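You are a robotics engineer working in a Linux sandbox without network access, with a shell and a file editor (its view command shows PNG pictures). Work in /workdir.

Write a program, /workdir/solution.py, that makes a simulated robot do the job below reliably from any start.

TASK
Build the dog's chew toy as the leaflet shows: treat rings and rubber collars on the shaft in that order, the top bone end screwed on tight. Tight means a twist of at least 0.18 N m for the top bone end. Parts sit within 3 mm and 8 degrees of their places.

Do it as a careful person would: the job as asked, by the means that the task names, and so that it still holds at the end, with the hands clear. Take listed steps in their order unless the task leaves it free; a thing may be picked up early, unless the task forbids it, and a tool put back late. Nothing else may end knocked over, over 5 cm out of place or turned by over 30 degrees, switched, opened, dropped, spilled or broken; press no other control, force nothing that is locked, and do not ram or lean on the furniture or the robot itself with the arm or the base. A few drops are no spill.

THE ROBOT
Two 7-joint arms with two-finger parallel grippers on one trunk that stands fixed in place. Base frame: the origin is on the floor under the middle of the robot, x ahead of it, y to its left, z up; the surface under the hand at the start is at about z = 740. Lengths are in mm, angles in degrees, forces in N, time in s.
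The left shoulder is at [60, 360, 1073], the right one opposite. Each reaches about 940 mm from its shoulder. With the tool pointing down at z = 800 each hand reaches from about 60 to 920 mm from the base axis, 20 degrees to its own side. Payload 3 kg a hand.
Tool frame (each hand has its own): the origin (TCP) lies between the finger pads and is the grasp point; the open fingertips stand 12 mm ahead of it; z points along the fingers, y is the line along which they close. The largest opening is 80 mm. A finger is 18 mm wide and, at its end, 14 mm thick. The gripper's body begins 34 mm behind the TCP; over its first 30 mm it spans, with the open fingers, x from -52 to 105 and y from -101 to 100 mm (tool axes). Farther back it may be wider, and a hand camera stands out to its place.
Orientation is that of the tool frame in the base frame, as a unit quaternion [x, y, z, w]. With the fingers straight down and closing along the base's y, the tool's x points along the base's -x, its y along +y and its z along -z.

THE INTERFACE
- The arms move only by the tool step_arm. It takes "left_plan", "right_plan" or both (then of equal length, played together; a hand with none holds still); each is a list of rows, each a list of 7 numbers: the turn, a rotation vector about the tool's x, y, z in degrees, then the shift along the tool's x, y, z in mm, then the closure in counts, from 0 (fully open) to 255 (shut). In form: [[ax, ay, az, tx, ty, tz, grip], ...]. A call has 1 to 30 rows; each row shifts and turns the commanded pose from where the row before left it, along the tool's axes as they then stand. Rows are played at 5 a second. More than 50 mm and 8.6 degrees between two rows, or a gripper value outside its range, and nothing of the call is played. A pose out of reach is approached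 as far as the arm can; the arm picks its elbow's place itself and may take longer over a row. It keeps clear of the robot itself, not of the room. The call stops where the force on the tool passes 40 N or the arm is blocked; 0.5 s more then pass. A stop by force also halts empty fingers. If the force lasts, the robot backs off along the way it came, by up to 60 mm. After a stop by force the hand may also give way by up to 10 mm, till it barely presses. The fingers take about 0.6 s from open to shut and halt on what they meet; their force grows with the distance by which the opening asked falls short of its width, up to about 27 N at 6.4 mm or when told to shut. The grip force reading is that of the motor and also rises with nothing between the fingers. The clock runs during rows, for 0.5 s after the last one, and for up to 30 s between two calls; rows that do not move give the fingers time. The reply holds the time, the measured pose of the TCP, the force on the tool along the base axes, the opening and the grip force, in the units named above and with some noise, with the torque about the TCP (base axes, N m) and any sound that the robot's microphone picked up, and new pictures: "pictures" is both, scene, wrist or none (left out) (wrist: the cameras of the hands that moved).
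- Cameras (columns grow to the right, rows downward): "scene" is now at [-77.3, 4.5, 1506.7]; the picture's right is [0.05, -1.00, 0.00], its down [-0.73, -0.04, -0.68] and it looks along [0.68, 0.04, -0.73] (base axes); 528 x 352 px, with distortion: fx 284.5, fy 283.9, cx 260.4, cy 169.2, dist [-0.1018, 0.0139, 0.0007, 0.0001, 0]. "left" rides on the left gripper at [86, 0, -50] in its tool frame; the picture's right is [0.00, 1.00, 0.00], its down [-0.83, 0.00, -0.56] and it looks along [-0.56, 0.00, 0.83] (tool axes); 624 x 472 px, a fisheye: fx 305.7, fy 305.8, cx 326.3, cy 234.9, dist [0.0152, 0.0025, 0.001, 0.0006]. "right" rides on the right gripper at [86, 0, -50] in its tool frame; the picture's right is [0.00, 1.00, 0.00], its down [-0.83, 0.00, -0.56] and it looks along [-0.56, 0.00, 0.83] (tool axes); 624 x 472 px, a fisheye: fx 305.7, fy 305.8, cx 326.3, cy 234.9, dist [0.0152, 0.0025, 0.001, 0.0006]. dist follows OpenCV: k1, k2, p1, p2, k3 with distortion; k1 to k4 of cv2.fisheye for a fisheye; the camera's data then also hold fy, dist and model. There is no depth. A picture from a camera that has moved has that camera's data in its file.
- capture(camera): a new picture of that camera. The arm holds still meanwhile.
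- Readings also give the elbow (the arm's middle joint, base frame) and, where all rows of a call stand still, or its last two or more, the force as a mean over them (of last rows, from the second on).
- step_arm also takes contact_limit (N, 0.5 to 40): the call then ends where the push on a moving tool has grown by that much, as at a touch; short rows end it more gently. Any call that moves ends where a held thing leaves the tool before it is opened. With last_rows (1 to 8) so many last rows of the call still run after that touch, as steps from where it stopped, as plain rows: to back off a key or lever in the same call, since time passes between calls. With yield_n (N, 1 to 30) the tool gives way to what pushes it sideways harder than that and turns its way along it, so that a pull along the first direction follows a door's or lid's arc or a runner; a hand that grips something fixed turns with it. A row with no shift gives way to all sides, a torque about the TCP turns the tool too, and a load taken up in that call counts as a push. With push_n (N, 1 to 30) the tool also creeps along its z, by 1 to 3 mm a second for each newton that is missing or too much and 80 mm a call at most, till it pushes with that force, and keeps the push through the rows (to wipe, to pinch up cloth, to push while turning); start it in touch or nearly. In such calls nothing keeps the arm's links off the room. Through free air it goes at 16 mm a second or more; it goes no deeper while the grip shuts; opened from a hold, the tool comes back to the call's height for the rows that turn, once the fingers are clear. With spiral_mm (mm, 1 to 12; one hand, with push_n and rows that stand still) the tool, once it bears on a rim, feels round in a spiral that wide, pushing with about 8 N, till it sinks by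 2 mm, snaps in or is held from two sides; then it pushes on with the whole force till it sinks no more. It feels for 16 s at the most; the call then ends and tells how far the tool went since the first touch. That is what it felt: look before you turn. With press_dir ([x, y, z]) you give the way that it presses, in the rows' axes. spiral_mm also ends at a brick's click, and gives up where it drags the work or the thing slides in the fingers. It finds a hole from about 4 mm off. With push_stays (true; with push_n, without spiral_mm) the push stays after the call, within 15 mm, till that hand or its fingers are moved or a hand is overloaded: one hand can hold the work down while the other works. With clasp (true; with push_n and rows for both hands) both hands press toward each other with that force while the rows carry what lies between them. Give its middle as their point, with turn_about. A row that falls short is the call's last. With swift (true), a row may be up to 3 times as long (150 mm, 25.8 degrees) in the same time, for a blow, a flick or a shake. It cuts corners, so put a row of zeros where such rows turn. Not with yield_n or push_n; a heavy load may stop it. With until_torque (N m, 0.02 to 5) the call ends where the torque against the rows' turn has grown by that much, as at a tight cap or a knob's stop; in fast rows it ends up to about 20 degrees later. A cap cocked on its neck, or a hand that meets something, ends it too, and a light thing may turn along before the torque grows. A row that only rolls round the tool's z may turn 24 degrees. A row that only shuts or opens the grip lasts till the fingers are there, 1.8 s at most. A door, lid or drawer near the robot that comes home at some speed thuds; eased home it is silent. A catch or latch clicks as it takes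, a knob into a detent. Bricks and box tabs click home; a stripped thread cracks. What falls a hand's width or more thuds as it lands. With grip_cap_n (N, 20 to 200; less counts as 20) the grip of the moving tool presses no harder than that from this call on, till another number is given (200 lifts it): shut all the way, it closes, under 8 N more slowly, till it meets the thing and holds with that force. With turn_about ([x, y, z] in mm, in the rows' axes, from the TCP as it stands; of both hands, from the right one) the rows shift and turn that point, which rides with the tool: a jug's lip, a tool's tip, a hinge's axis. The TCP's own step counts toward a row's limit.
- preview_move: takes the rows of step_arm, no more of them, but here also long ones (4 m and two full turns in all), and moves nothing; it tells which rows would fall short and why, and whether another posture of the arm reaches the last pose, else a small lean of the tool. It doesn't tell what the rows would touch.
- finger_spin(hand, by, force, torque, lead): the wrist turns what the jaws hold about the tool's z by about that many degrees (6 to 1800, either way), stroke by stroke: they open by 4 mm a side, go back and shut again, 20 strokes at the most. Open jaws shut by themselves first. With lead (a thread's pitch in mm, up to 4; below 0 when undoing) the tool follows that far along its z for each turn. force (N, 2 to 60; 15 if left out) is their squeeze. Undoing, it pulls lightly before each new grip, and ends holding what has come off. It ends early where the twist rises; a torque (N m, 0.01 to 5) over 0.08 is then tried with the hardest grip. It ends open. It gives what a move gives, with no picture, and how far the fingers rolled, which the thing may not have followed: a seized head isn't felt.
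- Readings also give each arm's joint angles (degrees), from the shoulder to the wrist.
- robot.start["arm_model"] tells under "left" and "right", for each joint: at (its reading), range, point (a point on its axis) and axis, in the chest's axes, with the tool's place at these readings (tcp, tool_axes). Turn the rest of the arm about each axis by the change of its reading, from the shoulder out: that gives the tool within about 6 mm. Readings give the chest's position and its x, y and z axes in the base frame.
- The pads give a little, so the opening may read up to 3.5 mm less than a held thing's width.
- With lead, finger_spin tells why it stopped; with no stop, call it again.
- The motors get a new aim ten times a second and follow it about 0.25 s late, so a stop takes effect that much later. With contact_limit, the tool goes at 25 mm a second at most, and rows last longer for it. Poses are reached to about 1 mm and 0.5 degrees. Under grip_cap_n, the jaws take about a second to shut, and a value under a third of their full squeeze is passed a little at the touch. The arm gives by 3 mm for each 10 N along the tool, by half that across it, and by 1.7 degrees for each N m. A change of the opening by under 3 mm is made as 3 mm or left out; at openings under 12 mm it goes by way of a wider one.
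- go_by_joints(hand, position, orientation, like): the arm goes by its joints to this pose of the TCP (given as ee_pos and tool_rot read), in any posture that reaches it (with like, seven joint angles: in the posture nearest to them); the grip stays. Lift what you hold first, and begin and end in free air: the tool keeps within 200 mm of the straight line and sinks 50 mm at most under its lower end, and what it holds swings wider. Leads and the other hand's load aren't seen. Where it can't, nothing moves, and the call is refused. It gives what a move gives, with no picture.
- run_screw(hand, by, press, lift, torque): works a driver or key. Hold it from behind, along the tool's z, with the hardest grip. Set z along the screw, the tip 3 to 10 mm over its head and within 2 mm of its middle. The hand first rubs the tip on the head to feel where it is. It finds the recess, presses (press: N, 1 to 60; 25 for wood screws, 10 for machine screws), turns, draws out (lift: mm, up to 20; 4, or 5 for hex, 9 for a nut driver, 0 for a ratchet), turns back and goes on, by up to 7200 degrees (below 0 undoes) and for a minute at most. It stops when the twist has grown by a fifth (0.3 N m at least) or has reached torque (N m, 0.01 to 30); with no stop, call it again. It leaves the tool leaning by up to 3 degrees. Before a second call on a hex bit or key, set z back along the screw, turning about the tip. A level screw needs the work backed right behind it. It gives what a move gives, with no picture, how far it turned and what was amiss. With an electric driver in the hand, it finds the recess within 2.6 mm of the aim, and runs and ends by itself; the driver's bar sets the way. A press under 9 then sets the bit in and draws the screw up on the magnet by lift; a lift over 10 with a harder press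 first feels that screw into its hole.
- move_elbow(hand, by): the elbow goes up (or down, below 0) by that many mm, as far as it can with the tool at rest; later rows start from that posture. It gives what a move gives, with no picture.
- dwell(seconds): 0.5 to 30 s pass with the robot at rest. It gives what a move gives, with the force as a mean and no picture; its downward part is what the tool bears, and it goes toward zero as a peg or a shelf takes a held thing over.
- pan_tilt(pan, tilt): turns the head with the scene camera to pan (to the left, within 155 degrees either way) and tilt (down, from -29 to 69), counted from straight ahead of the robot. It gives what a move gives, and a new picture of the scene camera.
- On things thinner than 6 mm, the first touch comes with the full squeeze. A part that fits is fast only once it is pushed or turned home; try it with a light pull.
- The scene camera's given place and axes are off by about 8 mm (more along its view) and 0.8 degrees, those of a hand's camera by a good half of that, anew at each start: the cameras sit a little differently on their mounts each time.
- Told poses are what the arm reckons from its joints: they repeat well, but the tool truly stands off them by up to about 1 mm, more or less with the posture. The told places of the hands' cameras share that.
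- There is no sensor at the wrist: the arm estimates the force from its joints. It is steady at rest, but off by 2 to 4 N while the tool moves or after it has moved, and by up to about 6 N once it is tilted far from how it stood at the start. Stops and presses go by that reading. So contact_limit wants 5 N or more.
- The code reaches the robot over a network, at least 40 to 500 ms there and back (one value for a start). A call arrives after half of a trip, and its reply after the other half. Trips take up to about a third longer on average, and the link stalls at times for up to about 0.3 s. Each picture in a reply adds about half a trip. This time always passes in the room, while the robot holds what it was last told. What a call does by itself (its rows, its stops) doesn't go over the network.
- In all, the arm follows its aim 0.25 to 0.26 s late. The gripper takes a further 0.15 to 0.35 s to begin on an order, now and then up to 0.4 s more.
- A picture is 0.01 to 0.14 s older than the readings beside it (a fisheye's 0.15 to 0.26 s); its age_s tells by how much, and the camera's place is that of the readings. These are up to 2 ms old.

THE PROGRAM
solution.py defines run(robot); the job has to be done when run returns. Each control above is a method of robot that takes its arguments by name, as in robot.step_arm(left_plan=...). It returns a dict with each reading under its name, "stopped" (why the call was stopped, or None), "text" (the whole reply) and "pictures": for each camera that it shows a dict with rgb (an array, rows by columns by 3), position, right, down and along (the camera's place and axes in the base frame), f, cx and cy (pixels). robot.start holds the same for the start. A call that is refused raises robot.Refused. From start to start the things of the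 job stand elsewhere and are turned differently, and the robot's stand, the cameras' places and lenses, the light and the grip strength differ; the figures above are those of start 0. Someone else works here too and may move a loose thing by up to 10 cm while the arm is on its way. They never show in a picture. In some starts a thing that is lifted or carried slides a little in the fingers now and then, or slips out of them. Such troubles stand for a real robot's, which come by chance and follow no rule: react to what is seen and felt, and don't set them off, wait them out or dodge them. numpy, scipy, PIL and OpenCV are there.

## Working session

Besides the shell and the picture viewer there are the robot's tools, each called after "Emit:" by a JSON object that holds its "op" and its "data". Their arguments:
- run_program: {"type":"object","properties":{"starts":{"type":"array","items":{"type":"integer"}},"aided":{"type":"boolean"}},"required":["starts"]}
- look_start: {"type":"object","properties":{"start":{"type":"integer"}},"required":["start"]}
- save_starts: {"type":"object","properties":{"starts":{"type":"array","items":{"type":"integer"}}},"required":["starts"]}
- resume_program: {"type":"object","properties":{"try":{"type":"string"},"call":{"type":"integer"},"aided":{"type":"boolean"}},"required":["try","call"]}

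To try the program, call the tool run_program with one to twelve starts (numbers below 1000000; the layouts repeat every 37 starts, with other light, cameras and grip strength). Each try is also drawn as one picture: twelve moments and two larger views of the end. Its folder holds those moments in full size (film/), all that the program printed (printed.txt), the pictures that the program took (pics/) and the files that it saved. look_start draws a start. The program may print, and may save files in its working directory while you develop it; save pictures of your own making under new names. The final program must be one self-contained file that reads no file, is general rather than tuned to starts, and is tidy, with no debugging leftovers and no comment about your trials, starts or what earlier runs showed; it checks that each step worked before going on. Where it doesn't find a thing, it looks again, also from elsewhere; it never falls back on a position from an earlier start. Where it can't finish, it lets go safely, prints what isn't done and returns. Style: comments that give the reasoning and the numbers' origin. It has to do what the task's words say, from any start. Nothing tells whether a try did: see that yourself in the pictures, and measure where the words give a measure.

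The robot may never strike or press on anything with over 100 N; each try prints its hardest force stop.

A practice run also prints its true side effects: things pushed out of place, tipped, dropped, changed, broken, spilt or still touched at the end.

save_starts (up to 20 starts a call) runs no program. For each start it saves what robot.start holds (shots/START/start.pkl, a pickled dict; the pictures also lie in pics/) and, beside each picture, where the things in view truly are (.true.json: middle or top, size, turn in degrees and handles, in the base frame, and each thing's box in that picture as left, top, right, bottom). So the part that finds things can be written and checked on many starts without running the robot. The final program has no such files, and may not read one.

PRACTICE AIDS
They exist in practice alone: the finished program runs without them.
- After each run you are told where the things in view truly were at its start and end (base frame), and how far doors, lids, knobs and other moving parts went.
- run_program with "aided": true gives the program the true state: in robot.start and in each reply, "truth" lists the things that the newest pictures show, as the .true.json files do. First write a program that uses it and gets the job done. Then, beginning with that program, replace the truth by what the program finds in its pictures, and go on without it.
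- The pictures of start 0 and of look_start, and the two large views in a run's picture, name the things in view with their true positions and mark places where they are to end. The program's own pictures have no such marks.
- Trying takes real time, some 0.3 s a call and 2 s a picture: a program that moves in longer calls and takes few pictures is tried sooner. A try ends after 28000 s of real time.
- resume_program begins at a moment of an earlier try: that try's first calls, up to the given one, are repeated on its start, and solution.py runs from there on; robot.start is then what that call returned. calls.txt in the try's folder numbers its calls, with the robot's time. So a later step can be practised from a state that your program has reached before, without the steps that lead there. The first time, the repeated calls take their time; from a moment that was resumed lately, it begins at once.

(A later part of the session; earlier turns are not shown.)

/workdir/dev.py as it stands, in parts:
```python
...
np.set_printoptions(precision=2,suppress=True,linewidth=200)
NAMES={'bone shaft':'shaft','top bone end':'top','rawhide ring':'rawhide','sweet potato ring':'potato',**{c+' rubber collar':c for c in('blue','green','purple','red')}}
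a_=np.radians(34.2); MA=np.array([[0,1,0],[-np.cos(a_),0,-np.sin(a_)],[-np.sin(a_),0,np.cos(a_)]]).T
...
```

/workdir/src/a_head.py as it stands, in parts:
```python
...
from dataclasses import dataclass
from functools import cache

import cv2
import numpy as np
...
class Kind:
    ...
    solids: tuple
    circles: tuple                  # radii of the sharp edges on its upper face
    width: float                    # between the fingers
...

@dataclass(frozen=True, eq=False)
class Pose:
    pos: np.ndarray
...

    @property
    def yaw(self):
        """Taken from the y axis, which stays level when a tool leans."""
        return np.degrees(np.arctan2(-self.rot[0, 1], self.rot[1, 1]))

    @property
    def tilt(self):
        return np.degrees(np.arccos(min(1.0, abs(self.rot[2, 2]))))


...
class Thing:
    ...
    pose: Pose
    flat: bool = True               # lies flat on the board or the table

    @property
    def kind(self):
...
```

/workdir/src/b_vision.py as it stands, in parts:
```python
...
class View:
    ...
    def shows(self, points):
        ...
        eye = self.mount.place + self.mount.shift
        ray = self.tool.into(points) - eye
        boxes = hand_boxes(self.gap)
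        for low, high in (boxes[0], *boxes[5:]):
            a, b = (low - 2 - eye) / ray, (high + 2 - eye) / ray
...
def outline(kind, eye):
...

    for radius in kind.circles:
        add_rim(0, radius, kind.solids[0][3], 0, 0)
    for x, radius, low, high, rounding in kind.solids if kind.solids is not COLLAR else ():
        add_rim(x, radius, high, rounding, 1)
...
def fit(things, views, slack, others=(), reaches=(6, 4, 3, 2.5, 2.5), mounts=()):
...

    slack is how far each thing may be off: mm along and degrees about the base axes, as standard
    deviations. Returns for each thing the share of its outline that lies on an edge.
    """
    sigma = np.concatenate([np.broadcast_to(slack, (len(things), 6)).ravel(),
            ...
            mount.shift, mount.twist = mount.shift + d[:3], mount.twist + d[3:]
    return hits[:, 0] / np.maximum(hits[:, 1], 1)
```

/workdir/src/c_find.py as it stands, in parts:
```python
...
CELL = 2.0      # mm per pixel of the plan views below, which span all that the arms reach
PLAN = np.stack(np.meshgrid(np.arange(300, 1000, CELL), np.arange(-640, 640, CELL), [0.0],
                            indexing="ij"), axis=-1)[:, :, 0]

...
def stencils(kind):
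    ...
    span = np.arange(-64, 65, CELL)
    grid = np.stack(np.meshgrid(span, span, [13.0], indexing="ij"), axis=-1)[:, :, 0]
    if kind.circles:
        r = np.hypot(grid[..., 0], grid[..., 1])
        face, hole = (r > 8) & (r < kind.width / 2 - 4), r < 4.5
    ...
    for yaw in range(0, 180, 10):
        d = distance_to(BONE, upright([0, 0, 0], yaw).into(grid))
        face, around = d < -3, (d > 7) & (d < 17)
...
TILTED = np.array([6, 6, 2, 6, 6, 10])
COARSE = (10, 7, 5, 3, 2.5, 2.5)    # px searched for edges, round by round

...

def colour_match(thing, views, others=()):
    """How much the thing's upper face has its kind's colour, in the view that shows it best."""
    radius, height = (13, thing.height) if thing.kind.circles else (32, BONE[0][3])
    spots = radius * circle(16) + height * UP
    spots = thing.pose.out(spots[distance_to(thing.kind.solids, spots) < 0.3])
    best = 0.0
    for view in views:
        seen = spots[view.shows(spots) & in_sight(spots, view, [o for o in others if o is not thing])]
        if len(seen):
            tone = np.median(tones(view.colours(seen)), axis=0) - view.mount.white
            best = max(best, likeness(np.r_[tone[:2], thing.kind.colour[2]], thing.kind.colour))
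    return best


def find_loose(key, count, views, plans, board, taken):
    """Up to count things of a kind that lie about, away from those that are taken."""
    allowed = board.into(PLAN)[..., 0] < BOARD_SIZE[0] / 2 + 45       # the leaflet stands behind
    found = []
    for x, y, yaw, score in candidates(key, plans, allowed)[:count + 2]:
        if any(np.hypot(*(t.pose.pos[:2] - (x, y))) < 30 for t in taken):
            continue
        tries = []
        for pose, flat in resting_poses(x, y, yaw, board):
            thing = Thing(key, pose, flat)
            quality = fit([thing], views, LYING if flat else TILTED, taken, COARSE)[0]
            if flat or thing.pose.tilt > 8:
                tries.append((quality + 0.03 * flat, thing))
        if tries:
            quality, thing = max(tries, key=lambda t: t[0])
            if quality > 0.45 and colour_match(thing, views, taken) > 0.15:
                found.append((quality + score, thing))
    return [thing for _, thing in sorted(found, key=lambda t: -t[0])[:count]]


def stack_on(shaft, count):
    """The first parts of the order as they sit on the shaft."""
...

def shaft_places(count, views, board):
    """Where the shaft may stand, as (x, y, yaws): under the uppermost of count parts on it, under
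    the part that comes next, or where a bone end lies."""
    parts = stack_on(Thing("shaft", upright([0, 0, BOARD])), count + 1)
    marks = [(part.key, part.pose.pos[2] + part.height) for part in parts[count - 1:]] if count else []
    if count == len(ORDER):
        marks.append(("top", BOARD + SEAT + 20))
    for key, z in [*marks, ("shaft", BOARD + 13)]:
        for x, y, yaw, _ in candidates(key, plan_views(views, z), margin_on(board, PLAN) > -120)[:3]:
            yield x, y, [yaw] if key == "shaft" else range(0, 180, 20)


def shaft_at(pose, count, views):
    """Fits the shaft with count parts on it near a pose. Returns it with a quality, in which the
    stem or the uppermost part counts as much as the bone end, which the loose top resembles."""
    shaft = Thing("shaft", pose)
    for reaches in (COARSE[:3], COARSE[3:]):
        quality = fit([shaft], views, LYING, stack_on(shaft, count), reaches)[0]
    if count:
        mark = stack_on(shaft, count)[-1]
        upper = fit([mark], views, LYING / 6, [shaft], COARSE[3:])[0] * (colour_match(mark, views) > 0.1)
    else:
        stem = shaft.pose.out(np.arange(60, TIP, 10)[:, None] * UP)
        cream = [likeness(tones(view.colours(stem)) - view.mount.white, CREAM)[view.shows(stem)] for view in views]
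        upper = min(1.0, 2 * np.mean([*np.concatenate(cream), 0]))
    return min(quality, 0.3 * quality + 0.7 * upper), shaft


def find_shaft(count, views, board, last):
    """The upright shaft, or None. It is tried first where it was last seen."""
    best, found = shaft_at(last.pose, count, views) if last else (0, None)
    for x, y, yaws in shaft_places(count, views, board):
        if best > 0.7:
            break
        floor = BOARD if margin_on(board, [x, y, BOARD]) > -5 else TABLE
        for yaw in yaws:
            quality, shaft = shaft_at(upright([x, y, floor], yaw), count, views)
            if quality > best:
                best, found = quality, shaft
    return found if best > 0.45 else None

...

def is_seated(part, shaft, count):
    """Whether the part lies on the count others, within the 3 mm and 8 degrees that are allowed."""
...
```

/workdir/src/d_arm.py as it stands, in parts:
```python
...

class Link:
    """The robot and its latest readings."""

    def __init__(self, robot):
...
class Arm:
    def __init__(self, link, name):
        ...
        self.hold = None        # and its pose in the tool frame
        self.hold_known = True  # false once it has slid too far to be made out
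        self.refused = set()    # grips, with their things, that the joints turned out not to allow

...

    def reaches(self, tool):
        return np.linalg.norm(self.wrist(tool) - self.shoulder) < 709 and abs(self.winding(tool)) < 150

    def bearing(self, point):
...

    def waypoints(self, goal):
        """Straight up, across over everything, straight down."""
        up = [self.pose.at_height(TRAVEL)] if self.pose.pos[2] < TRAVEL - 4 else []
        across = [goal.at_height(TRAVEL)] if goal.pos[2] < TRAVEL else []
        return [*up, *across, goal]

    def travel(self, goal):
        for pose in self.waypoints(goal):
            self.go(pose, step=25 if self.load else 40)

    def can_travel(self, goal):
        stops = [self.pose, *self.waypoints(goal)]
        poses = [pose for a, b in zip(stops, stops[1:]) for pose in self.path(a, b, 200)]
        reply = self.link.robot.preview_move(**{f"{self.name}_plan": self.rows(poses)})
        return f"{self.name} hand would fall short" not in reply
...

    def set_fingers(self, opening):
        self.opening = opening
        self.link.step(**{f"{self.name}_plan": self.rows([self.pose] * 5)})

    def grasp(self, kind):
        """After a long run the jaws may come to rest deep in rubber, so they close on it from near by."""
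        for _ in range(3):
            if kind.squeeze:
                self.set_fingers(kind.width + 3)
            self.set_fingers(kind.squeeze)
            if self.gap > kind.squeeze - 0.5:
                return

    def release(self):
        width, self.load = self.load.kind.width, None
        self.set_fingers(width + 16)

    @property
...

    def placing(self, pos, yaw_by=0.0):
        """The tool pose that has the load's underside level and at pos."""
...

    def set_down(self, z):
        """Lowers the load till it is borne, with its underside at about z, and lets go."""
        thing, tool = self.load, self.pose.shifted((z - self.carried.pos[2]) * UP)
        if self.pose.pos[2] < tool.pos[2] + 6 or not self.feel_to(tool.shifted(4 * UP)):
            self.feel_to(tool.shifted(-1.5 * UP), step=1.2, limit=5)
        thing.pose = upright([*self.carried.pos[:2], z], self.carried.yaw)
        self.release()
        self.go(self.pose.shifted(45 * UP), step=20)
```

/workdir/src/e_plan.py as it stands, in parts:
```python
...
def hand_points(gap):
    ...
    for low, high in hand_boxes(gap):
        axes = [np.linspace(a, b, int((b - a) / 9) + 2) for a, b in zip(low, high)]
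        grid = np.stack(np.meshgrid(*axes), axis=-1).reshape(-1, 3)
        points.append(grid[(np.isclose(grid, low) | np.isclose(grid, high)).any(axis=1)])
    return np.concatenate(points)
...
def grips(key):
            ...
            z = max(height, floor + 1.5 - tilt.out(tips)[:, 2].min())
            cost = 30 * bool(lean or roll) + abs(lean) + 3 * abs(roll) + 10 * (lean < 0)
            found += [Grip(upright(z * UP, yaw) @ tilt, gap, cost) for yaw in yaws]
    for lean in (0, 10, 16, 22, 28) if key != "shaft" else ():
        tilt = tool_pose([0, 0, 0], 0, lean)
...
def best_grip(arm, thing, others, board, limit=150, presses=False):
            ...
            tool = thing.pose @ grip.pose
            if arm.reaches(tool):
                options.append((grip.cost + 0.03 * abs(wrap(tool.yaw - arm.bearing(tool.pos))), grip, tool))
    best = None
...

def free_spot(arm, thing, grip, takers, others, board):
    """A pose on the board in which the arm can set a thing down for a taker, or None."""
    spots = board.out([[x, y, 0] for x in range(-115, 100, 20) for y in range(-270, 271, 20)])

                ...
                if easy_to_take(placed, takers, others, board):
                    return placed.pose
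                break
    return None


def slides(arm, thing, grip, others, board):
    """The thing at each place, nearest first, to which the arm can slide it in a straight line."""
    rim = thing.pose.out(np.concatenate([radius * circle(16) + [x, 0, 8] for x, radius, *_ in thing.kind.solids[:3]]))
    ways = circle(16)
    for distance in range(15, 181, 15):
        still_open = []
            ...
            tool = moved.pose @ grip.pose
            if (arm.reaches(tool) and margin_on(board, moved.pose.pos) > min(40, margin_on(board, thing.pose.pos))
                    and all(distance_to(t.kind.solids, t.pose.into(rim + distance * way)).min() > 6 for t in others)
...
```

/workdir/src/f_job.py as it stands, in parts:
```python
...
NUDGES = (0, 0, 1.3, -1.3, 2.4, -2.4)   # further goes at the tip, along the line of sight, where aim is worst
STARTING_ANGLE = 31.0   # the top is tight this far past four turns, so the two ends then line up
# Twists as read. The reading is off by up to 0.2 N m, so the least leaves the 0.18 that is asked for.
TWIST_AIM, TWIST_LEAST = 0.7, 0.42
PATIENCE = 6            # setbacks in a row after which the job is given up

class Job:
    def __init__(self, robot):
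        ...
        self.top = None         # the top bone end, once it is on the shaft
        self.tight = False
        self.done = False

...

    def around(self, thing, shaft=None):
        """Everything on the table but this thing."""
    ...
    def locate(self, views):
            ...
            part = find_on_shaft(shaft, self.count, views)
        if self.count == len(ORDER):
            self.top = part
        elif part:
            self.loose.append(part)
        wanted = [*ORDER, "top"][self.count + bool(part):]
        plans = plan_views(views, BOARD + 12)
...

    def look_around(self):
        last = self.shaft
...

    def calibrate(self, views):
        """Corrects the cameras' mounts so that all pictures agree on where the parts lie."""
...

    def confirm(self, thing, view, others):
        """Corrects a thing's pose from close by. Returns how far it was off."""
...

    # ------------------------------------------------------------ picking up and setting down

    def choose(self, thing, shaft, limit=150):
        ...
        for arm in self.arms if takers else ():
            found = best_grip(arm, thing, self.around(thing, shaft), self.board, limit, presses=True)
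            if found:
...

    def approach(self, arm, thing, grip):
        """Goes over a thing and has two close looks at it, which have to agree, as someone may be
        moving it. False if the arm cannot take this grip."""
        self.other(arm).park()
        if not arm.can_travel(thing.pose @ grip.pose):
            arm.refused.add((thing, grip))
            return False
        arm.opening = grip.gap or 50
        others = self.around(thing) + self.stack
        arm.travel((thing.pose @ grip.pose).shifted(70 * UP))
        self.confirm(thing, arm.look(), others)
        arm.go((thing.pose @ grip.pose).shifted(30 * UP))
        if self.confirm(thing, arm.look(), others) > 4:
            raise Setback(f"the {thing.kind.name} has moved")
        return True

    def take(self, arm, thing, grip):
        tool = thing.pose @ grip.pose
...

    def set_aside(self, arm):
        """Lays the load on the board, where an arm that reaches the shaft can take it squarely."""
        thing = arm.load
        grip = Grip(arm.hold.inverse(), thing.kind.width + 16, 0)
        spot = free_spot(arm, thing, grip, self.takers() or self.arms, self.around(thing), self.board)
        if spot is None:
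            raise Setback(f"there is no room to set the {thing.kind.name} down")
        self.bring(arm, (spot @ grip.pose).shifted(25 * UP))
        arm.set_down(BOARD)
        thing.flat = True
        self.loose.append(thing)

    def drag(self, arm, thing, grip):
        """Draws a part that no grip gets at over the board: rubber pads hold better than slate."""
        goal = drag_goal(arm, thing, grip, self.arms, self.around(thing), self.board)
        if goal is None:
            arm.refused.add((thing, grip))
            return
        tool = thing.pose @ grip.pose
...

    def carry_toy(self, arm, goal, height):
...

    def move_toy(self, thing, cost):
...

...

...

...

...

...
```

```bash
cd /workdir && cp -r src old/src2 && python3 - <<'E'
import re
def sub(f,a,b,n=1):
    s=open(f).read(); assert s.count(a)>=1,(f,a); open(f,'w').write(s.replace(a,b) if n==0 else s.replace(a,b,n))
def between(f,a,b,new):
    s=open(f).read(); i=s.index(a); j=s.index(b,i) if b else len(s); open(f,'w').write(s[:i]+new+s[j:])
A,B,C,D,P,F=['src/'+x for x in('a_head.py','b_vision.py','c_find.py','d_arm.py','e_plan.py','f_job.py')]
sub(A,'''    flat: bool = True               # lies flat on the board or the table
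''','''    flat: bool = True               # lies flat on the board or the table
    quality: float = 0.0            # the share of its outline that the last fit found on edges
''')
sub(A,'''@dataclass(frozen=True, eq=False)
class Pose:''','''def grid(xs=(0,), ys=(0,), zs=(0,)):
    return np.stack(np.meshgrid(xs, ys, zs, indexing="ij"), axis=-1).reshape(-1, 3).astype(float)


@dataclass(frozen=True, eq=False)
class Pose:''')
sub(A,'''    @property
    def height(self):
        return self.kind.solids[-1][3]
''','''    @property
    def height(self):
        return self.kind.solids[-1][3]

    def rim(self, *heights):
        """Points round its sides at these heights."""
        return self.pose.out(np.concatenate([radius * circle(16) + [x, 0, z]
                                             for x, radius, *_ in self.kind.solids[:3] for z in heights]))
''')
sub(B,"ray = self.tool.into(points) - eye\n","ray = self.tool.into(points) - eye\n        ray[ray == 0] = 1e-9\n")
sub(B,'''    for radius in kind.circles:
        add_rim(0, radius, kind.solids[0][3], 0, 0)
''','''    for radius in kind.circles:     # on the face that is turned to the eye
        add_rim(0, radius, kind.solids[0][3] * (eye[2] > 0), 0, 0)
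''')
sub(A,"radii of the sharp edges on its upper face","radii of the sharp edges on its faces")
sub(B,'''    slack is how far each thing may be off: mm along and degrees about the base axes, as standard
    deviations. Returns for each thing the share of its outline that lies on an edge.
''','''    slack is how far each thing may be off: mm along and degrees about the base axes, as standard
    deviations. reaches are the pixels that are searched for edges, round by round.
''')
sub(B,'''    return hits[:, 0] / np.maximum(hits[:, 1], 1)
''','''    for thing, (on_edge, shown) in zip(things, hits):
        thing.quality = on_edge / max(shown, 1)


def search(key, poses, shifts, views, slack, others=()):
    """A fit only finds edges close by. So each pose is tried roughly at all the shifts, and fits
    begin from the most promising, and from the first pose as it is. Returns the best thing."""
    starts = []
    for pose in poses:
        total, count = np.zeros(len(shifts)), 10
        for view in views:
            points, normals = (a[::2] for a in visible_outline(Thing(key, pose), view, others))
            if len(points):
                moved = points + shifts[:, None]
                step = ((view.colours(moved + 1.5 * normals) - view.colours(moved - 1.5 * normals)) ** 2).sum(-1)
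                total, count = total + (step / (step + 20 ** 2)).sum(1), count + len(points)
        starts.append((total.max() / count, pose.shifted(shifts[total.argmax()])))
    things = [Thing(key, pose) for _, pose in [(0, poses[0]), *sorted(starts, key=lambda s: -s[0])[:3]]]
    for thing in things:
        fit([thing], views, slack, others, (8, 6, 4, 3, 2.5, 2.5) if thing is not things[0] else (6, 4, 3, 2.5, 2.5))
    return max(things, key=lambda thing: thing.quality + 0.03 * (thing is things[0]))
''')
sub(C,'''    grid = np.stack(np.meshgrid(span, span, [13.0], indexing="ij"), axis=-1)[:, :, 0]
    if kind.circles:
        r = np.hypot(grid[..., 0], grid[..., 1])''','''    points = grid(span, span, [13]).reshape(len(span), -1, 3)
    if kind.circles:
        r = np.hypot(points[..., 0], points[..., 1])''')
sub(C,"upright([0, 0, 0], yaw).into(grid))","upright([0, 0, 0], yaw).into(points))")
sub(C,'''PLAN = np.stack(np.meshgrid(np.arange(300, 1000, CELL), np.arange(-640, 640, CELL), [0.0],
                            indexing="ij"), axis=-1)[:, :, 0]''','''PLAN = grid(np.arange(300, 1000, CELL), np.arange(-640, 640, CELL)).reshape(350, -1, 3)''')
between(C,"COARSE = (10","def colour_match",'''

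def around(reach, zs=(0,)):
    """Level shifts as far as reach, at each of these heights."""
    span = np.arange(-reach, reach + 1, 2)
    return grid(span, span, zs)


def spun(key, pose):
    """The pose, and for a bone end also its turns about its axis, nearest first."""
    yaws = [0] if KINDS[key].circles else sorted(np.arange(-90, 90, 7.5), key=abs)
    return [pose @ upright([0, 0, 0], yaw) for yaw in yaws]


def find_resting(key, x, y, yaw, views, board, others):
    """The thing near x, y. Mostly it lies flat on the board; one that has fallen may lie on the
    table or on another part, lean on something, or stand on edge."""
    margin = margin_on(board, [x, y, BOARD])
    floors = [z for z, possible in ((BOARD, margin > -10), (TABLE, margin < 0)) if possible]
    flat = max((search(key, [upright([x, y, z], yaw)], around(10), views, LYING, others) for z in floors),
               key=lambda thing: thing.quality)
    if flat.quality > 0.72:
        return flat
    poses = []
    for lean in [0 * UP, *(tilt * way for tilt in (14, 28, 45, 90) for way in circle(12))]:
        thing = Thing(key, upright([x, y, 0], yaw))
        thing.pose = thing.pose.turned(lean, thing.pose.out(thing.height / 2 * UP))
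        poses.append(thing.pose.shifted((BOARD - thing.rim(0, thing.height)[:, 2].min()) * UP))
    odd = search(key, poses, around(10, (TABLE - BOARD, 0, 3, 9, 15)), views, TILTED, others)
    odd.flat = False
    return odd if odd.quality > flat.quality + 0.1 else flat


''')
between(C,"def colour_match","def stack_on",'''def colour_match(thing, views, others=()):
    """How much the face that is turned to a camera has the kind's colour, in the best view."""
    radius, height = (13, thing.height) if thing.kind.circles else (32, BONE[0][3])
    spots = radius * circle(16) + height * UP
    spots = spots[distance_to(thing.kind.solids, spots) < 0.3]
    best = 0.0
    for view in views:
        face = thing.pose.out(spots * [1, 1, thing.pose.into(view.eye.pos)[2] > 0])
        seen = face[view.shows(face) & in_sight(face, view, [o for o in others if o is not thing])]
        if len(seen):
            tone = np.median(tones(view.colours(seen)), axis=0) - view.mount.white
            best = max(best, likeness(np.r_[tone[:2], thing.kind.colour[2]], thing.kind.colour))
    return best


def is_there(thing, views, others):
    """A fit on bare board or wood reaches 0.35, on a dark collar in dim light only 0.5."""
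    return thing.quality > 0.42 and colour_match(thing, views, others) > 0.1


def find_loose(key, count, views, plans, board, taken):
    """Up to count things of a kind that lie about, away from those that are taken."""
    allowed = board.into(PLAN)[..., 0] < BOARD_SIZE[0] / 2 + 45       # the leaflet stands behind
    found = []
    for x, y, yaw, _ in candidates(key, plans, allowed):
        others = [*taken, *found]
        if sum(t.quality > 0.6 for t in found) < count and all(np.hypot(*(t.pose.pos[:2] - (x, y))) > 28 for t in others):
            thing = find_resting(key, x, y, yaw, views, board, others)
            if is_there(thing, views, others):
                found.append(thing)
    return sorted(found, key=lambda thing: -thing.quality)[:count]


''')
between(C,"def shaft_places","def is_seated",'''def shaft_places(count, views, board):
    """Where the shaft may stand: under the uppermost of count parts on it, under the part that
    comes next, or where a bone end lies."""
    parts = stack_on(Thing("shaft", upright([0, 0, BOARD])), count + 1)
    marks = [(part.key, part.pose.pos[2] + part.height) for part in parts[count - 1:]] if count else []
    if count == len(ORDER):
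        marks.append(("top", BOARD + SEAT + 20))
    for key, z in [*marks, ("shaft", BOARD + 13)]:
        for x, y, yaw, _ in candidates(key, plan_views(views, z), margin_on(board, PLAN) > -120)[:3]:
            yield upright([x, y, BOARD if margin_on(board, [x, y, BOARD]) > -5 else TABLE], yaw)


def shaft_at(pose, count, views):
    """Fits the shaft with count parts on it near a pose. The loose top resembles its bone end, so
    the quality rests mostly on what stands over that: the stem or the uppermost part."""
    shaft = search("shaft", spun("shaft", pose), around(6), views, LYING, stack_on(Thing("shaft", pose), count))
    parts = stack_on(shaft, count)
    if count:
        following = shaft.quality > 0.3 and find_on_shaft(shaft, count, views)
        parts += [following] if following else []
        fit([shaft], views, LYING, parts)
        fit(parts[-1:], views, LYING / 6, [shaft], (3, 2.5, 2.5))
        upper = parts[-1].quality * is_there(parts[-1], views, [])
    else:
        stem = shaft.pose.out(np.arange(60, TIP, 10)[:, None] * UP)
        cream = [likeness(tones(view.colours(stem)) - view.mount.white, CREAM)[view.shows(stem)] for view in views]
        upper = min(1.0, 2 * np.mean([*np.concatenate(cream), 0]))
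    shaft.quality = min(shaft.quality, 0.3 * shaft.quality + 0.7 * upper)
    return shaft


def find_shaft(count, views, board, last):
    """The upright shaft, or None. It is tried first where it was last seen."""
    tries = []
    for pose in chain([last.pose] if last else [], shaft_places(count, views, board)):
        tries.append(shaft_at(pose, count, views))
        if tries[-1].quality > 0.65:
            break
    return max((shaft for shaft in tries if shaft.quality > 0.45), key=lambda shaft: shaft.quality, default=None)


def find_on_shaft(shaft, count, views):
    """The part that follows count others, if it is on the shaft: on its seat, or caught higher up."""
    below = stack_on(shaft, count)
    seat = BONE[0][3] + sum(part.height for part in below)
    key = (*ORDER, "top")[count]
    part = search(key, spun(key, shaft.pose @ upright(seat * UP)), grid(zs=np.arange(0, TIP + 3 - seat, 1.5)),
                  views, [1, 1, 1.5, 1, 1, 8], [shaft, *below])
    part.flat = False
    on_axis = np.hypot(*shaft.pose.into(part.pose.pos)[:2]) < 4
    return part if on_axis and part.quality > 0.47 and is_there(part, views, [shaft]) else None


''')
sub(A,"from functools import cache\n","from functools import cache\nfrom itertools import chain, islice\n")

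# ---- arms
sub(D,'''

class Link:''','''

class Askew(Setback):
    """The load has slid in the hand and has to be taken anew; all else is as it was."""


class Link:''')
sub(D,'''        self.hold_known = True  # false once it has slid too far to be made out
''','''        self.hold_known = True  # false once it has slid too far to be made out
''')
between(D,"    def waypoints","    def travel",'''    def waypoints(self, goal):
        """Straight up, across over everything, straight down. A leaning hand that spins at arm's
        length would swing its wrist out of reach, so it then spins nearer to the shoulder."""
        up = [self.pose.at_height(TRAVEL)] if self.pose.pos[2] < TRAVEL - 4 else []
        across = [goal.at_height(TRAVEL)] if goal.pos[2] < TRAVEL else []
        ends = [*up, self.pose][0], [*across, goal][0]
        detour = []
        if max(self.stretch(pose) for pose in self.path(*ends, 100)) > max(709, *map(self.stretch, ends)) + 3:
            for pose in ends:
                outward = (pose.pos - self.shoulder) * [1, 1, 0]
                detour.append(pose.shifted(min(0, 620 - np.linalg.norm(outward)) * unit(outward)))
        return [*up, *detour, *across, goal]

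''')
sub(D,'''    def reaches(self, tool):
        return np.linalg.norm(self.wrist(tool) - self.shoulder) < 709 and abs(self.winding(tool)) < 150
''','''    def stretch(self, tool):
        return np.linalg.norm(self.wrist(tool) - self.shoulder)

    def reaches(self, tool):
        return self.stretch(tool) < 709 and abs(self.winding(tool)) < 150
''')
between(D,"    def set_fingers","    def release",'''    def set_fingers(self, opening):
        """The jaws may overshoot on rubber, which stops the call; the same order then settles them."""
        self.opening = opening
        for _ in range(3):
            if not self.link.step(**{f"{self.name}_plan": self.rows([self.pose] * 5)}):
                return

    def grasp(self, kind):
        """After a long run the jaws may come to rest deep in rubber, so they close on it from near by."""
        for _ in range(3):
            if kind.squeeze:
                self.set_fingers(kind.width + 3)
            self.set_fingers(kind.squeeze)
            if self.gap > kind.squeeze - 0.5 and self.reading("grip_force") > 1:
                return

''')
sub(D,'''    def placing(self''','''    @property
    def square(self):
        """Whether the load sits so that the hand, fingers down, can put it on the shaft."""
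        return self.hold_known and self.hold.tilt < 8 and abs(self.hold.pos[0]) < 8

    def placing(self''')
between(D,"    def set_down",None,'''    def set_down(self, z):
        """Levels the load, lowers it till it is borne, with its underside at about z, and lets go."""
        if self.carried.tilt > 3:
            self.go(self.placing(self.carried.pos), step=10)
        thing, tool = self.load, self.pose.shifted((z - self.carried.pos[2]) * UP)
        if self.pose.pos[2] < tool.pos[2] + 6 or not self.feel_to(tool.shifted(4 * UP)):
            self.feel_to(tool.shifted(-1.5 * UP), step=1.2, limit=5)
        thing.pose = upright([*self.carried.pos[:2], z], self.carried.yaw)
        self.release()
        self.go(self.pose.shifted(45 * UP), step=20)
''')

# ---- planning
sub(P,'''        axes = [np.linspace(a, b, int((b - a) / 9) + 2) for a, b in zip(low, high)]
        grid = np.stack(np.meshgrid(*axes), axis=-1).reshape(-1, 3)
        points.append(grid[(np.isclose(grid, low) | np.isclose(grid, high)).any(axis=1)])''','''        box = grid(*(np.linspace(a, b, int((b - a) / 9) + 2) for a, b in zip(low, high)))
        points.append(box[(np.isclose(box, low) | np.isclose(box, high)).any(axis=1)])''')
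sub(P,"abs(lean) + 3 * abs(roll) + 10","abs(lean) + 10")
sub(P,'''    for lean in (0, 10, 16, 22, 28) if''','''    for lean in (60, 90, -60, -90) if kind.circles else ():      # for a disc that stands on edge
        found += [Grip(tool_pose(kind.solids[0][3] / 2 * UP, yaw, lean), gap, 50) for yaw in yaws]
    for lean in (0, 10, 16, 22, 28) if''')
sub(P,'''            if arm.reaches(tool):
                options.append((grip.cost + 0.03 * abs(wrap(tool.yaw - arm.bearing(tool.pos))), grip, tool))''','''            if tool.tilt < 36 and arm.reaches(tool):
                slope = np.degrees(np.arcsin(abs(tool.rot[2, 1])))       # of the line along which the jaws close
                options.append((grip.cost + 3 * slope + 0.03 * abs(wrap(tool.yaw - arm.bearing(tool.pos))), grip, tool))''')
sub(P,'''def free_spot(arm, thing, grip, takers, others, board):
    """A pose on the board in which the arm can set a thing down for a taker, or None."""
    spots = board.out([[x, y, 0] for x in range(-115, 100, 20) for y in range(-270, 271, 20)])''','''def free_spots(arm, thing, grip, takers, others, board):
    """Poses on the board, best first, in which the arm can set a thing down for a taker."""
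    spots = board.out(grid(range(-115, 100, 20), range(-270, 271, 20)))''')
sub(P,'''                    return placed.pose
                break
    return None
''','''                    yield placed.pose
                break
''')
sub(P,'''    rim = thing.pose.out(np.concatenate([radius * circle(16) + [x, 0, 8] for x, radius, *_ in thing.kind.solids[:3]]))
    ways = circle(16)
''','''    rim, ways = thing.rim(8), circle(16)
    side = 1 if thing.pose.pos[2] > BOARD - 6 else -1       # of the board's rim, which it has to keep off
    least = min(40, side * margin_on(board, thing.pose.pos))
''')
sub(P,"margin_on(board, moved.pose.pos) > min(40, margin_on(board, thing.pose.pos))","side * margin_on(board, moved.pose.pos) > least")

# ---- job
sub(F,"STARTING_ANGLE = 31.0 ","STARTING_ANGLE = 27.0 ")
sub(F,'''PATIENCE = 6  ''','''TURN_LEAST = 7.0        # once home, the top resists with 0.03 N m or more for each further degree
HOVER = 15.0            # the toy is carried this high: clear of the board even if it slides a little
PATIENCE = 8  ''')
sub(F,'''        self.tight = False
''','''        self.snug = None        # its angle to the lower end when it came home
        self.twist = None       # the twist with which it was then tightened
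''')
sub(F,'''    def around(self, thing, shaft=None):''','''    def besides(self, thing, shaft=None):''')
sub(F,"self.around(","self.besides(",0)
sub(F,'''        if self.count == len(ORDER):
            self.top = part
''','''        if self.count == len(ORDER):
            self.top = part
            if not (part and is_seated(part, shaft, self.count)):
                self.snug = self.twist = None
''')
between(F,"    def look_around","    def calibrate",'''    def look_around(self, first):
        last = self.shaft
        for attempt in range(first, first + 3):
            views = self.survey(attempt % 3)
            if self.board is None:
                self.calibrate(views)
            if self.board is not None and self.locate(views):
                return
        if self.shaft is last:
            raise Setback("the shaft is not to be seen standing on its board")

''')
between(F,"    def confirm(self","    # ------------------------------------------------------------ picking",'''    def confirm(self, thing, view, others, slack=None):
        """Corrects a thing's pose from close by. Returns how far its rim was off."""
        slack = slack or (LYING if thing.flat else TILTED / 3)
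        seen = search(thing.key, spun(thing.key, thing.pose), around(16), [view], slack, others)
        if not is_there(seen, [view], others):
            raise Setback(f"the {thing.kind.name} is not where it was")
        off = np.linalg.norm(seen.rim(0) - thing.rim(0), axis=1).max()
        thing.pose = seen.pose
        return off

    def confirm_hold(self, arm, view):
        """Corrects the load's pose in the hand. It may have slid along the fingers, and also have
        swung between them; one picture tells that less exactly, so it counts only where it is clear."""
        key, tool = arm.load.key, view.tool
        others = self.stack if arm.load is self.shaft else []
        slid = search(key, [arm.carried], grid(zs=range(-3, 16)) @ tool.rot.T, [view], [0.7] * 3 + [2] * 3, others)
        swings = [arm.carried.turned(angle * tool.rot[:, 1], tool.pos) for angle in sorted(range(-48, 49, 6), key=abs)]
        swung = search(key, swings, grid(range(-16, 17, 2), zs=range(-6, 17, 2)) @ tool.rot.T, [view], [3] * 3 + [6] * 3, others)
        seen = swung if swung.quality > slid.quality + 0.08 else slid
        arm.hold_known = seen.quality > 0.42
        if arm.hold_known:
            arm.load.pose, arm.hold = seen.pose, tool.inverse() @ seen.pose

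    def check_hold(self, arm, view):
        self.confirm_hold(arm, view)
        if not arm.square:
            raise Askew(f"the {arm.load.kind.name} has slid in the hand")

''')
between(F,"    def approach","    def take(",'''    def approach(self, arm, thing, grip):
        """Goes over a thing and has two close looks at it, as someone may be moving it. False if
        the grip has to be chosen anew."""
        self.other(arm).park()
        if not arm.can_travel(thing.pose @ grip.pose):
            arm.refused.add((thing, grip))
            return False
        arm.opening = grip.gap or 50
        others = self.besides(thing) + self.stack
        for move, above in ((arm.travel, 70), (arm.go, 30)):
            move((thing.pose @ grip.pose).shifted(above * UP))
            if self.confirm(thing, arm.look(), others) > 5:
                return False
        return True

''')
between(F,"    def set_aside","    def drag(",'''    def set_aside(self, arm):
        """Lays the load on the board, where an arm that reaches the shaft can take it squarely."""
        thing = arm.load
        lean = np.degrees(np.arctan2(*-arm.hold.rot[::2, 2]))
        if abs(lean) > 35:      # no hand leans so far near the board; let go aslant, it falls flat
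            arm.hold = tool_pose(17 * UP, 0, np.clip(lean, -28, 28)).inverse()
        grip = Grip(arm.hold.inverse(), thing.kind.width + 16, 0)
        self.other(arm).park()
        for spot in islice(free_spots(arm, thing, grip, self.takers() or self.arms, self.besides(thing), self.board), 20):
            if arm.can_travel(spot @ grip.pose):
                arm.travel((spot @ grip.pose).shifted(35 * UP))
                arm.set_down(BOARD)
                thing.flat = True
                self.loose.append(thing)
                return
        raise Setback(f"there is no room to set the {thing.kind.name} down")

''')
between(F,"    def carry_toy","    def move_toy",'''    def carry_toy(self, arm, goal):
        """Moves the toy slowly and low over the board, so that it stays upright if it slips."""
        lift = (HOVER + SEAT * (arm.load is self.top)) * UP
        arm.go(arm.placing(arm.carried.at_height(BOARD).pos + lift), tolerance=1.5, step=10)
        arm.go(arm.placing(goal.pos + lift, goal.yaw - self.shaft.pose.yaw), tolerance=1.5, step=10)
        self.shaft.pose = goal

    def stand_toy(self, arm, z):
        """Sets the toy down upright, however it hangs by now, with the held piece's underside at z."""
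        self.confirm_hold(arm, arm.look())
        arm.set_down(z)

''')
sub(F,'''                self.carry_toy(arm, goal.pose.at_height(BOARD), 0)
                arm.set_down(BOARD)
''','''                self.carry_toy(arm, goal.pose.at_height(BOARD))
                self.stand_toy(arm, BOARD)
''')
sub(F,"arm.load.key == key and arm.hold_known and arm.hold.tilt < 8 and arm in","arm.load.key == key and arm.square and arm in")
sub(F,'''        self.confirm_hold(arm, view)
        self.confirm(self.shaft, view, [*self.stack, arm.load])''','''        self.check_hold(arm, view)
        self.confirm(self.shaft, view, [*self.stack, arm.load])''')
sub(F,'''    def start_thread(''','''    @property
    def top_angle(self):
        return self.top.pose.yaw - self.shaft.pose.yaw

    def start_thread(''')
between(F,"    def base_under_top","    def grip_top",'''    def base_under_top(self, view, z):
        """The shaft under the top with its underside at z, however it is turned."""
        guess = Thing("shaft", upright([*self.top.pose.pos[:2], z], self.shaft.pose.yaw))
        return search("shaft", spun("shaft", guess.pose), around(2), [view], LYING / [4, 4, 1, 1, 1, 1],
                      [*stack_on(guess, self.count), self.top])

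    def is_fast(self, arm):
        """A light pull on the top: if its thread has taken, the toy comes up and is set down again."""
        rest, floor = arm.carried.pos[2], self.shaft.pose.pos[2]
        arm.go(arm.pose.shifted(HOVER * UP), tolerance=1.5, step=8)
        view = arm.look()
        self.confirm_hold(arm, view)
        standing, hanging = (self.base_under_top(view, z) for z in (floor, floor + arm.carried.pos[2] - rest))
        if standing.quality > max(hanging.quality, 0.5):
            self.top = None
            return False
        arm.set_down(rest)
        return True

    def see_toy(self, arm):
        """Looks at the top on the shaft from the hand just over it."""
        view = arm.look()
        self.confirm(self.top, view, self.stack, slack=[3, 3, 1, 0.5, 0.5, 8])
        shaft = self.base_under_top(view, self.shaft.pose.pos[2])
        if shaft.quality < 0.5:
            raise Setback("the lower bone end does not stand under the top")
        self.shaft = shaft

''')
between(F,"    def grip_top","    def tighten",'''    def grip_top(self, arm=None):
        """Takes the top on the shaft by its waist, with the wrist wound back. Returns the arm."""
        arm = arm or next(iter(self.takers()), None)
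        if arm is None:
            raise Setback("the toy is out of reach")
        top, grip = self.top, grips("top")[0]
        arm.opening = 60
        for _ in range(3):
            over = arm.wound(upright(top.pose.pos, top.pose.yaw) @ grip.pose, -35).shifted(42 * UP)
            self.bring(arm, over)
            self.see_toy(arm)
            top.pose = upright(top.pose.pos, over.yaw + wrap(top.pose.yaw - over.yaw, 180))
            if abs(wrap(top.pose.yaw - over.yaw)) < 12:
                break
        self.take(arm, top, grip)
        return arm

    def screw_on(self):
        """Starts the thread. Then stroke by stroke, pressing lightly, till the top is home and
        takes the shaft along."""
        arm = self.grip_top() if self.top else self.fetch("top")
        nudges = list(NUDGES)
        while not (self.top and self.is_fast(arm)):
            if not nudges:
                raise Setback("the top's thread does not take")
            self.start_thread(arm, nudges.pop(0))
        self.grip_top(arm)
        for _ in range(16):
            # Half a turn of the lower end would not show, so the last strokes are shorter.
            near, yaw = self.top_height < SEAT + 2.5, self.shaft.pose.yaw
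            arm.twist(min(130 if near else 180, arm.winding(arm.pose) + 145), push_n=6)
            self.top.pose = arm.carried
            arm.release()
            self.grip_top(arm)
            if abs(wrap(self.shaft.pose.yaw - yaw, 180)) > 15 and self.top_height < SEAT + 2:
                self.snug = self.top_angle
                return
        raise Setback("the top does not come home")

''')
sub(F,"    def tighten(self, arm):","    def tighten(self):")
sub(F,'''        helper = self.other(arm)
        spot =''','''        arm = next((arm for arm in self.arms if arm.load), None) or self.grip_top()
        helper = self.other(arm)
        spot =''')
sub(F,"- hand.yaw), SEAT)\n","- hand.yaw))\n")
between(F,"        self.top.pose = arm.carried\n        shaft = Thing","        tool = shaft.pose @ pinch",'''        views = [helper.look(), arm.look()]
        self.check_hold(arm, views[1])
        if arm.hold.tilt > 4 or self.top_height < SEAT + 61 - 4:
            raise Askew("the toy has slid in the hand")
        others = [*stack_on(Thing("shaft", raised), self.count), self.top]
        shaft = search("shaft", [raised], around(8, (-3, 0, 3)), views, [5, 5, 3, 2, 2, 8], others)
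        if shaft.quality < 0.5:
            raise Setback("the toy does not hang where it should")
''')
between(F,"        self.tight = np.mean","    def withdraw",'''        self.twist = np.mean(sorted(twists)[-3:])
        self.withdraw(helper)
        self.put_back(arm)

''')
between(F,"    def screw_on(self):\n        if self.top:","    def leave",'''    def put_back(self, arm):
        """Stands the toy where the shaft stood at first, and sees that it stays so."""
        arm.go(arm.placing(self.shaft.pose.out((SEAT + HOVER) * UP)), tolerance=1.5, step=15)
        self.other(arm).park()
        hand = tool_pose(self.place.pos, arm.pose.yaw + self.place.yaw - self.shaft.pose.yaw)
        yaw_by = arm.wound(hand, np.clip(arm.winding(arm.pose) - 90, -140, -40)).yaw - hand.yaw
        if arm.reaches(tool_pose(self.place.out((SEAT + 65) * UP), hand.yaw + yaw_by)):
            self.carry_toy(arm, upright(self.place.pos, self.place.yaw + yaw_by))
        self.stand_toy(arm, BOARD + SEAT)
        self.see_toy(arm)

    def inspect(self):
        """Tight is what both the twist that was felt and the turn that is seen say."""
        turned = wrap(self.snug - self.top_angle - 60, 180) + 60
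        print(f"the top has gone {turned:.0f} degrees past snug, under {self.twist:.2f} N m")
        self.done = self.twist > TWIST_LEAST and turned > TURN_LEAST and is_seated(self.top, self.shaft, self.count)
        if not self.done:
            self.twist = None
            if turned > 35:     # it still ran freely
                self.snug = None

    # ------------------------------------------------------------ all of it

    def stand_back(self):
        """After a setback: the pinching hand withdraws, and a hand that has the toy stands it down."""
        for arm in self.arms:
            if arm.pose.tilt > 50:
                self.withdraw(arm)
        for arm in self.arms:
            if arm.load and arm.load is self.shaft:
                self.stand_toy(arm, BOARD)
            elif arm.load and arm.load is self.top:
                self.stand_toy(arm, min(arm.carried.pos[2], self.shaft.pose.pos[2] + SEAT))

    def step(self):
        if self.count < len(ORDER):
            self.thread(self.fetch(ORDER[self.count]))
        elif self.snug is None:
            self.screw_on()
        elif self.twist is None:
            self.tighten()
        else:
            self.inspect()

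    def build(self):
        """Step by step; after a setback everything is looked for anew."""
        setback, misses, farthest = Setback(), 0, 0
        while not self.done and misses < PATIENCE:
            try:
                if setback:
                    self.stand_back()
                    if not isinstance(setback, Askew):
                        self.look_around(misses)
                    self.place = self.place or self.shaft.pose.at_height(BOARD)
                setback = None
                self.step()
            except (Setback, self.link.robot.Refused) as error:
                print(error)
                setback = error
            progress = self.count + (self.snug is not None) + (self.twist is not None)
            misses, farthest = (0, progress) if progress > farthest else (misses + 1, farthest)

''')
sub(F,'''["stand the toy upright" if self.tight else''','''["stand the toy upright" if self.twist else''')
Z='src/z_dbg.py'
sub(Z,"'around','takers'","'besides','takers'")
between(Z,"_fit=fit","_View_init",'''_search=search
def search(key,poses,shifts,views,*a,**k):
    t=_search(key,poses,shifts,views,*a,**k)
    if len(views)<3: _log('search',_fmt(t),_fmt(views),round(t.quality,2))
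    return t
''')
sub(Z,"{_fmt(t)} {_true(t)}' for t in","{_fmt(t)} q{t.quality:.2f} {_true(t)}' for t in")
sub(Z,"t0=_time.process_time()\n","t0=_time.process_time()\n")
E
./build.sh; cat t6.py | head -50
```

```text
1641 solution.py
from dev import *
import time
for run,nums,count in (('runs/018_start3',range(1,7),0),('runs/018_start3',range(17,23),3),('runs/018_start1',range(25,31),5),('runs/018_start4',range(14,20),2)):
    V=loadviews(run,nums); board=find_board(V); t0=time.time()
    sh=find_shaft(count,V,board,None); t1=time.time()
    q=shaft_at(sh.pose,count,V)[0]
    p=find_on_shaft(sh,count,V); t2=time.time()
    p2=find_on_shaft(sh,count-1,V) if count else None
    print(run,sh.pose.pos,sh.pose.yaw,q,'%.1f %.1f'%(t1-t0,t2-t1),p,p2 and (p2.pose.pos,is_seated(p2,sh,count-1)))
    top=[t for v in V for t in truth(v.truth) if t.key=='top'][0]
    print('   top as shaft',shaft_at(top.pose,count,V)[0])
```

```bash
cd /workdir && python3 - <<'E'
s=open('src/f_job.py').read()
s=s.replace('''        if arm.hold_known:
            arm.load.pose, arm.hold = seen.pose, tool.inverse() @ seen.pose
''','''        if arm.hold_known:
            arm.hold = tool.inverse() @ seen.pose
        arm.load.pose = arm.carried
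''')
open('src/f_job.py','w').write(s)
E
cat > t7.py <<'E'
# offline: all surveys of the given runs through locate
from dev import *
import time,re
def surveys(run):
    P=[(int(f[-7:-4]),pickle.load(open(f,'rb'))) for f in sorted(glob.glob(run+'/v*.pkl'))]
    S=[(n,d['arm']) for n,d in P if min(abs(d['tool'][0][2]-z) for z in(1005,1065,1035))<2.5 and (abs(abs(Pose(*d['tool']).yaw)-60)<2 or abs(abs(Pose(*d['tool']).yaw)-90)<2 or abs(Pose(*d['tool']).tilt-8)<1)]
    return [[n for n,_ in S[i:i+6]] for i in range(len(S)-5) if [a for _,a in S[i:i+6]]==['right']*3+['left']*3 and S[i+5][0]-S[i][0]==5]
class J(Job):
    def __init__(s): s.arms=[]; s.shaft=s.top=s.snug=s.twist=None; s.count=0; s.loose=[]
def report(run,nums,board,verbose=False):
    V=loadviews(run,nums); T={}
    for v in V:
        for t in v.truth or []:
            if t['name'] in NAMES: T[(t['name'],tuple(np.round(np.array(t['centre'])/30)))]=t
    T=list({(t['name'],tuple(t['centre'])):t for t in T.values()}.values())
    sh=[t for t in T if t['name']=='bone shaft'][-1]
    j=J(); j.board=board
    j.count=min(8,len({(t['name'],round(t['centre'][2]/6)) for t in T if t is not sh and 'bone' not in t['name'] and np.hypot(*np.subtract(t['centre'],sh['centre'])[:2])<5}))
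    t0=time.time(); ok=j.locate(V); s=''
    for t in [j.shaft,j.top,*j.loose]:
        if t:
            c=t.pose.out(t.height/2*UP); u=min([u for u in T if NAMES[u['name']]==t.key],key=lambda u:np.linalg.norm(c-u['centre']))
            e=np.linalg.norm(c-u['centre']); y=abs(wrap(t.pose.yaw-u['yaw'],180)) if not t.kind.circles else 0
            if verbose or e>2.2 or y>3 or not(t.flat or t is j.top) or t.quality<0.55 or u['tilt']%180: s+=f" [{t.key} q{t.quality:.2f} e{e:.1f} y{y:.0f} z{t.pose.pos[2]:.0f} t{t.pose.tilt:.0f}/{u['tilt']}]"
    print(run[5:],nums[0],'count',j.count,ok,len(j.loose),'shaft q%.2f'%(j.shaft.quality if j.shaft else 0),'%.0fs'%(time.time()-t0),s,flush=True)
if __name__=='__main__':
  for run in sys.argv[1:]:
    S=surveys(run); V=loadviews(run,S[0]); board=find_board(V)
    for nums in S[:5]: report(run,nums,board)
E
(python3 t7.py runs/018_start? runs/019_start[4-6] > /tmp/o1 2>&1 &) ; python3 t7.py runs/019_start[7-9] runs/019_start1? > /tmp/o2 2>&1; sleep 20; cat /tmp/o1 /tmp/o2
```

```text
018_start1 1 count 0 True 9 shaft q0.88 12s  [green q0.67 e0.8 y0 z750 t28/29]
018_start1 26 count 5 True 4 shaft q0.79 7s 
018_start1 33 count 5 True 4 shaft q0.75 7s 
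018_start1 40 count 5 True 4 shaft q0.75 7s 
018_start2 1 count 0 True 9 shaft q0.93 10s 
018_start3 1 count 0 True 9 shaft q0.93 12s  [blue q0.76 e0.3 y0 z749 t26/27]
018_start3 17 count 3 True 6 shaft q0.85 8s 
018_start3 24 count 3 True 6 shaft q0.86 10s 
018_start3 34 count 4 True 5 shaft q0.74 8s 
018_start4 1 count 0 True 9 shaft q0.90 12s 
018_start4 14 count 2 True 7 shaft q0.78 7s 
019_start4 1 count 0 True 9 shaft q0.90 11s 
019_start4 17 count 2 True 7 shaft q0.78 8s 
019_start5 1 count 0 True 9 shaft q0.93 9s 
019_start5 13 count 1 True 8 shaft q0.87 8s 
019_start5 25 count 2 True 7 shaft q0.79 8s 
019_start6 1 count 0 True 9 shaft q0.85 12s 
019_start7 1 count 0 True 9 shaft q0.91 10s 
019_start7 62 count 8 True 0 shaft q0.80 9s 
019_start7 68 count 8 True 0 shaft q0.85 9s 
019_start7 74 count 8 True 0 shaft q0.87 9s 
019_start7 80 count 8 True 0 shaft q0.84 10s 
019_start8 1 count 0 True 9 shaft q0.89 12s 
019_start8 15 count 1 True 8 shaft q0.81 8s 
019_start8 35 count 4 True 5 shaft q0.73 9s 
019_start8 55 count 6 True 3 shaft q0.73 8s 
019_start8 62 count 6 True 3 shaft q0.71 7s 
019_start9 1 count 0 True 9 shaft q0.91 13s 
019_start9 11 count 0 True 9 shaft q0.75 22s  [rawhide q0.67 e450.8 y0 z788 t40/42]
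019_start10 1 count 0 True 9 shaft q0.89 12s  [blue q0.74 e1.1 y0 z750 t31/30]
019_start10 31 count 5 True 4 shaft q0.75 7s 
019_start10 68 count 8 True 0 shaft q0.86 10s 
019_start10 74 count 8 True 0 shaft q0.88 10s 
019_start10 80 count 8 True 0 shaft q0.92 9s 
019_start11 1 count 0 True 9 shaft q0.93 11s  [green q0.75 e2.2 y0 z750 t29/29] [purple q0.77 e1.4 y0 z749 t25/28]
019_start11 45 count 8 True 1 shaft q0.81 8s 
019_start12 1 count 0 True 9 shaft q0.86 11s 
019_start12 21 count 3 True 6 shaft q0.79 7s 
019_start12 29 count 3 True 6 shaft q0.76 7s 
019_start13 1 count 0 True 9 shaft q0.88 11s  [potato q0.83 e1.0 y0 z751 t24/25]
019_start13 59 count 8 True 0 shaft q0.89 9s 
019_start13 65 count 8 True 0 shaft q0.88 9s 
019_start13 71 count 8 True 0 shaft q0.91 10s 
019_start13 77 count 8 True 0 shaft q0.90 9s 
```

```bash
cd /workdir && cat > a_.py <<'E'
from t7 import *
run='runs/019_start9'; board=find_board(loadviews(run,range(1,7))); V=loadviews(run,range(11,17))
j=J(); j.board=board; j.locate(V)
t=[t for t in j.loose if not t.flat][0]; print(t.pose.pos,board.into(t.pose.pos))
cv2.imwrite('v/a.png',mont([draw(v,[t],s=1) for v in V],3) if 0 else np.vstack([np.hstack([draw(v,[t],s=1) for v in V[k:k+3]]) for k in(0,3)]))
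print([len(visible_outline(t,v,j.loose)[0]) for v in V])
E
python3 a_.py
```

```text
[358.62 112.47 787.5 ] [-388.17  171.18   35.5 ]
[0, 26, 0, 0, 104, 0]
```

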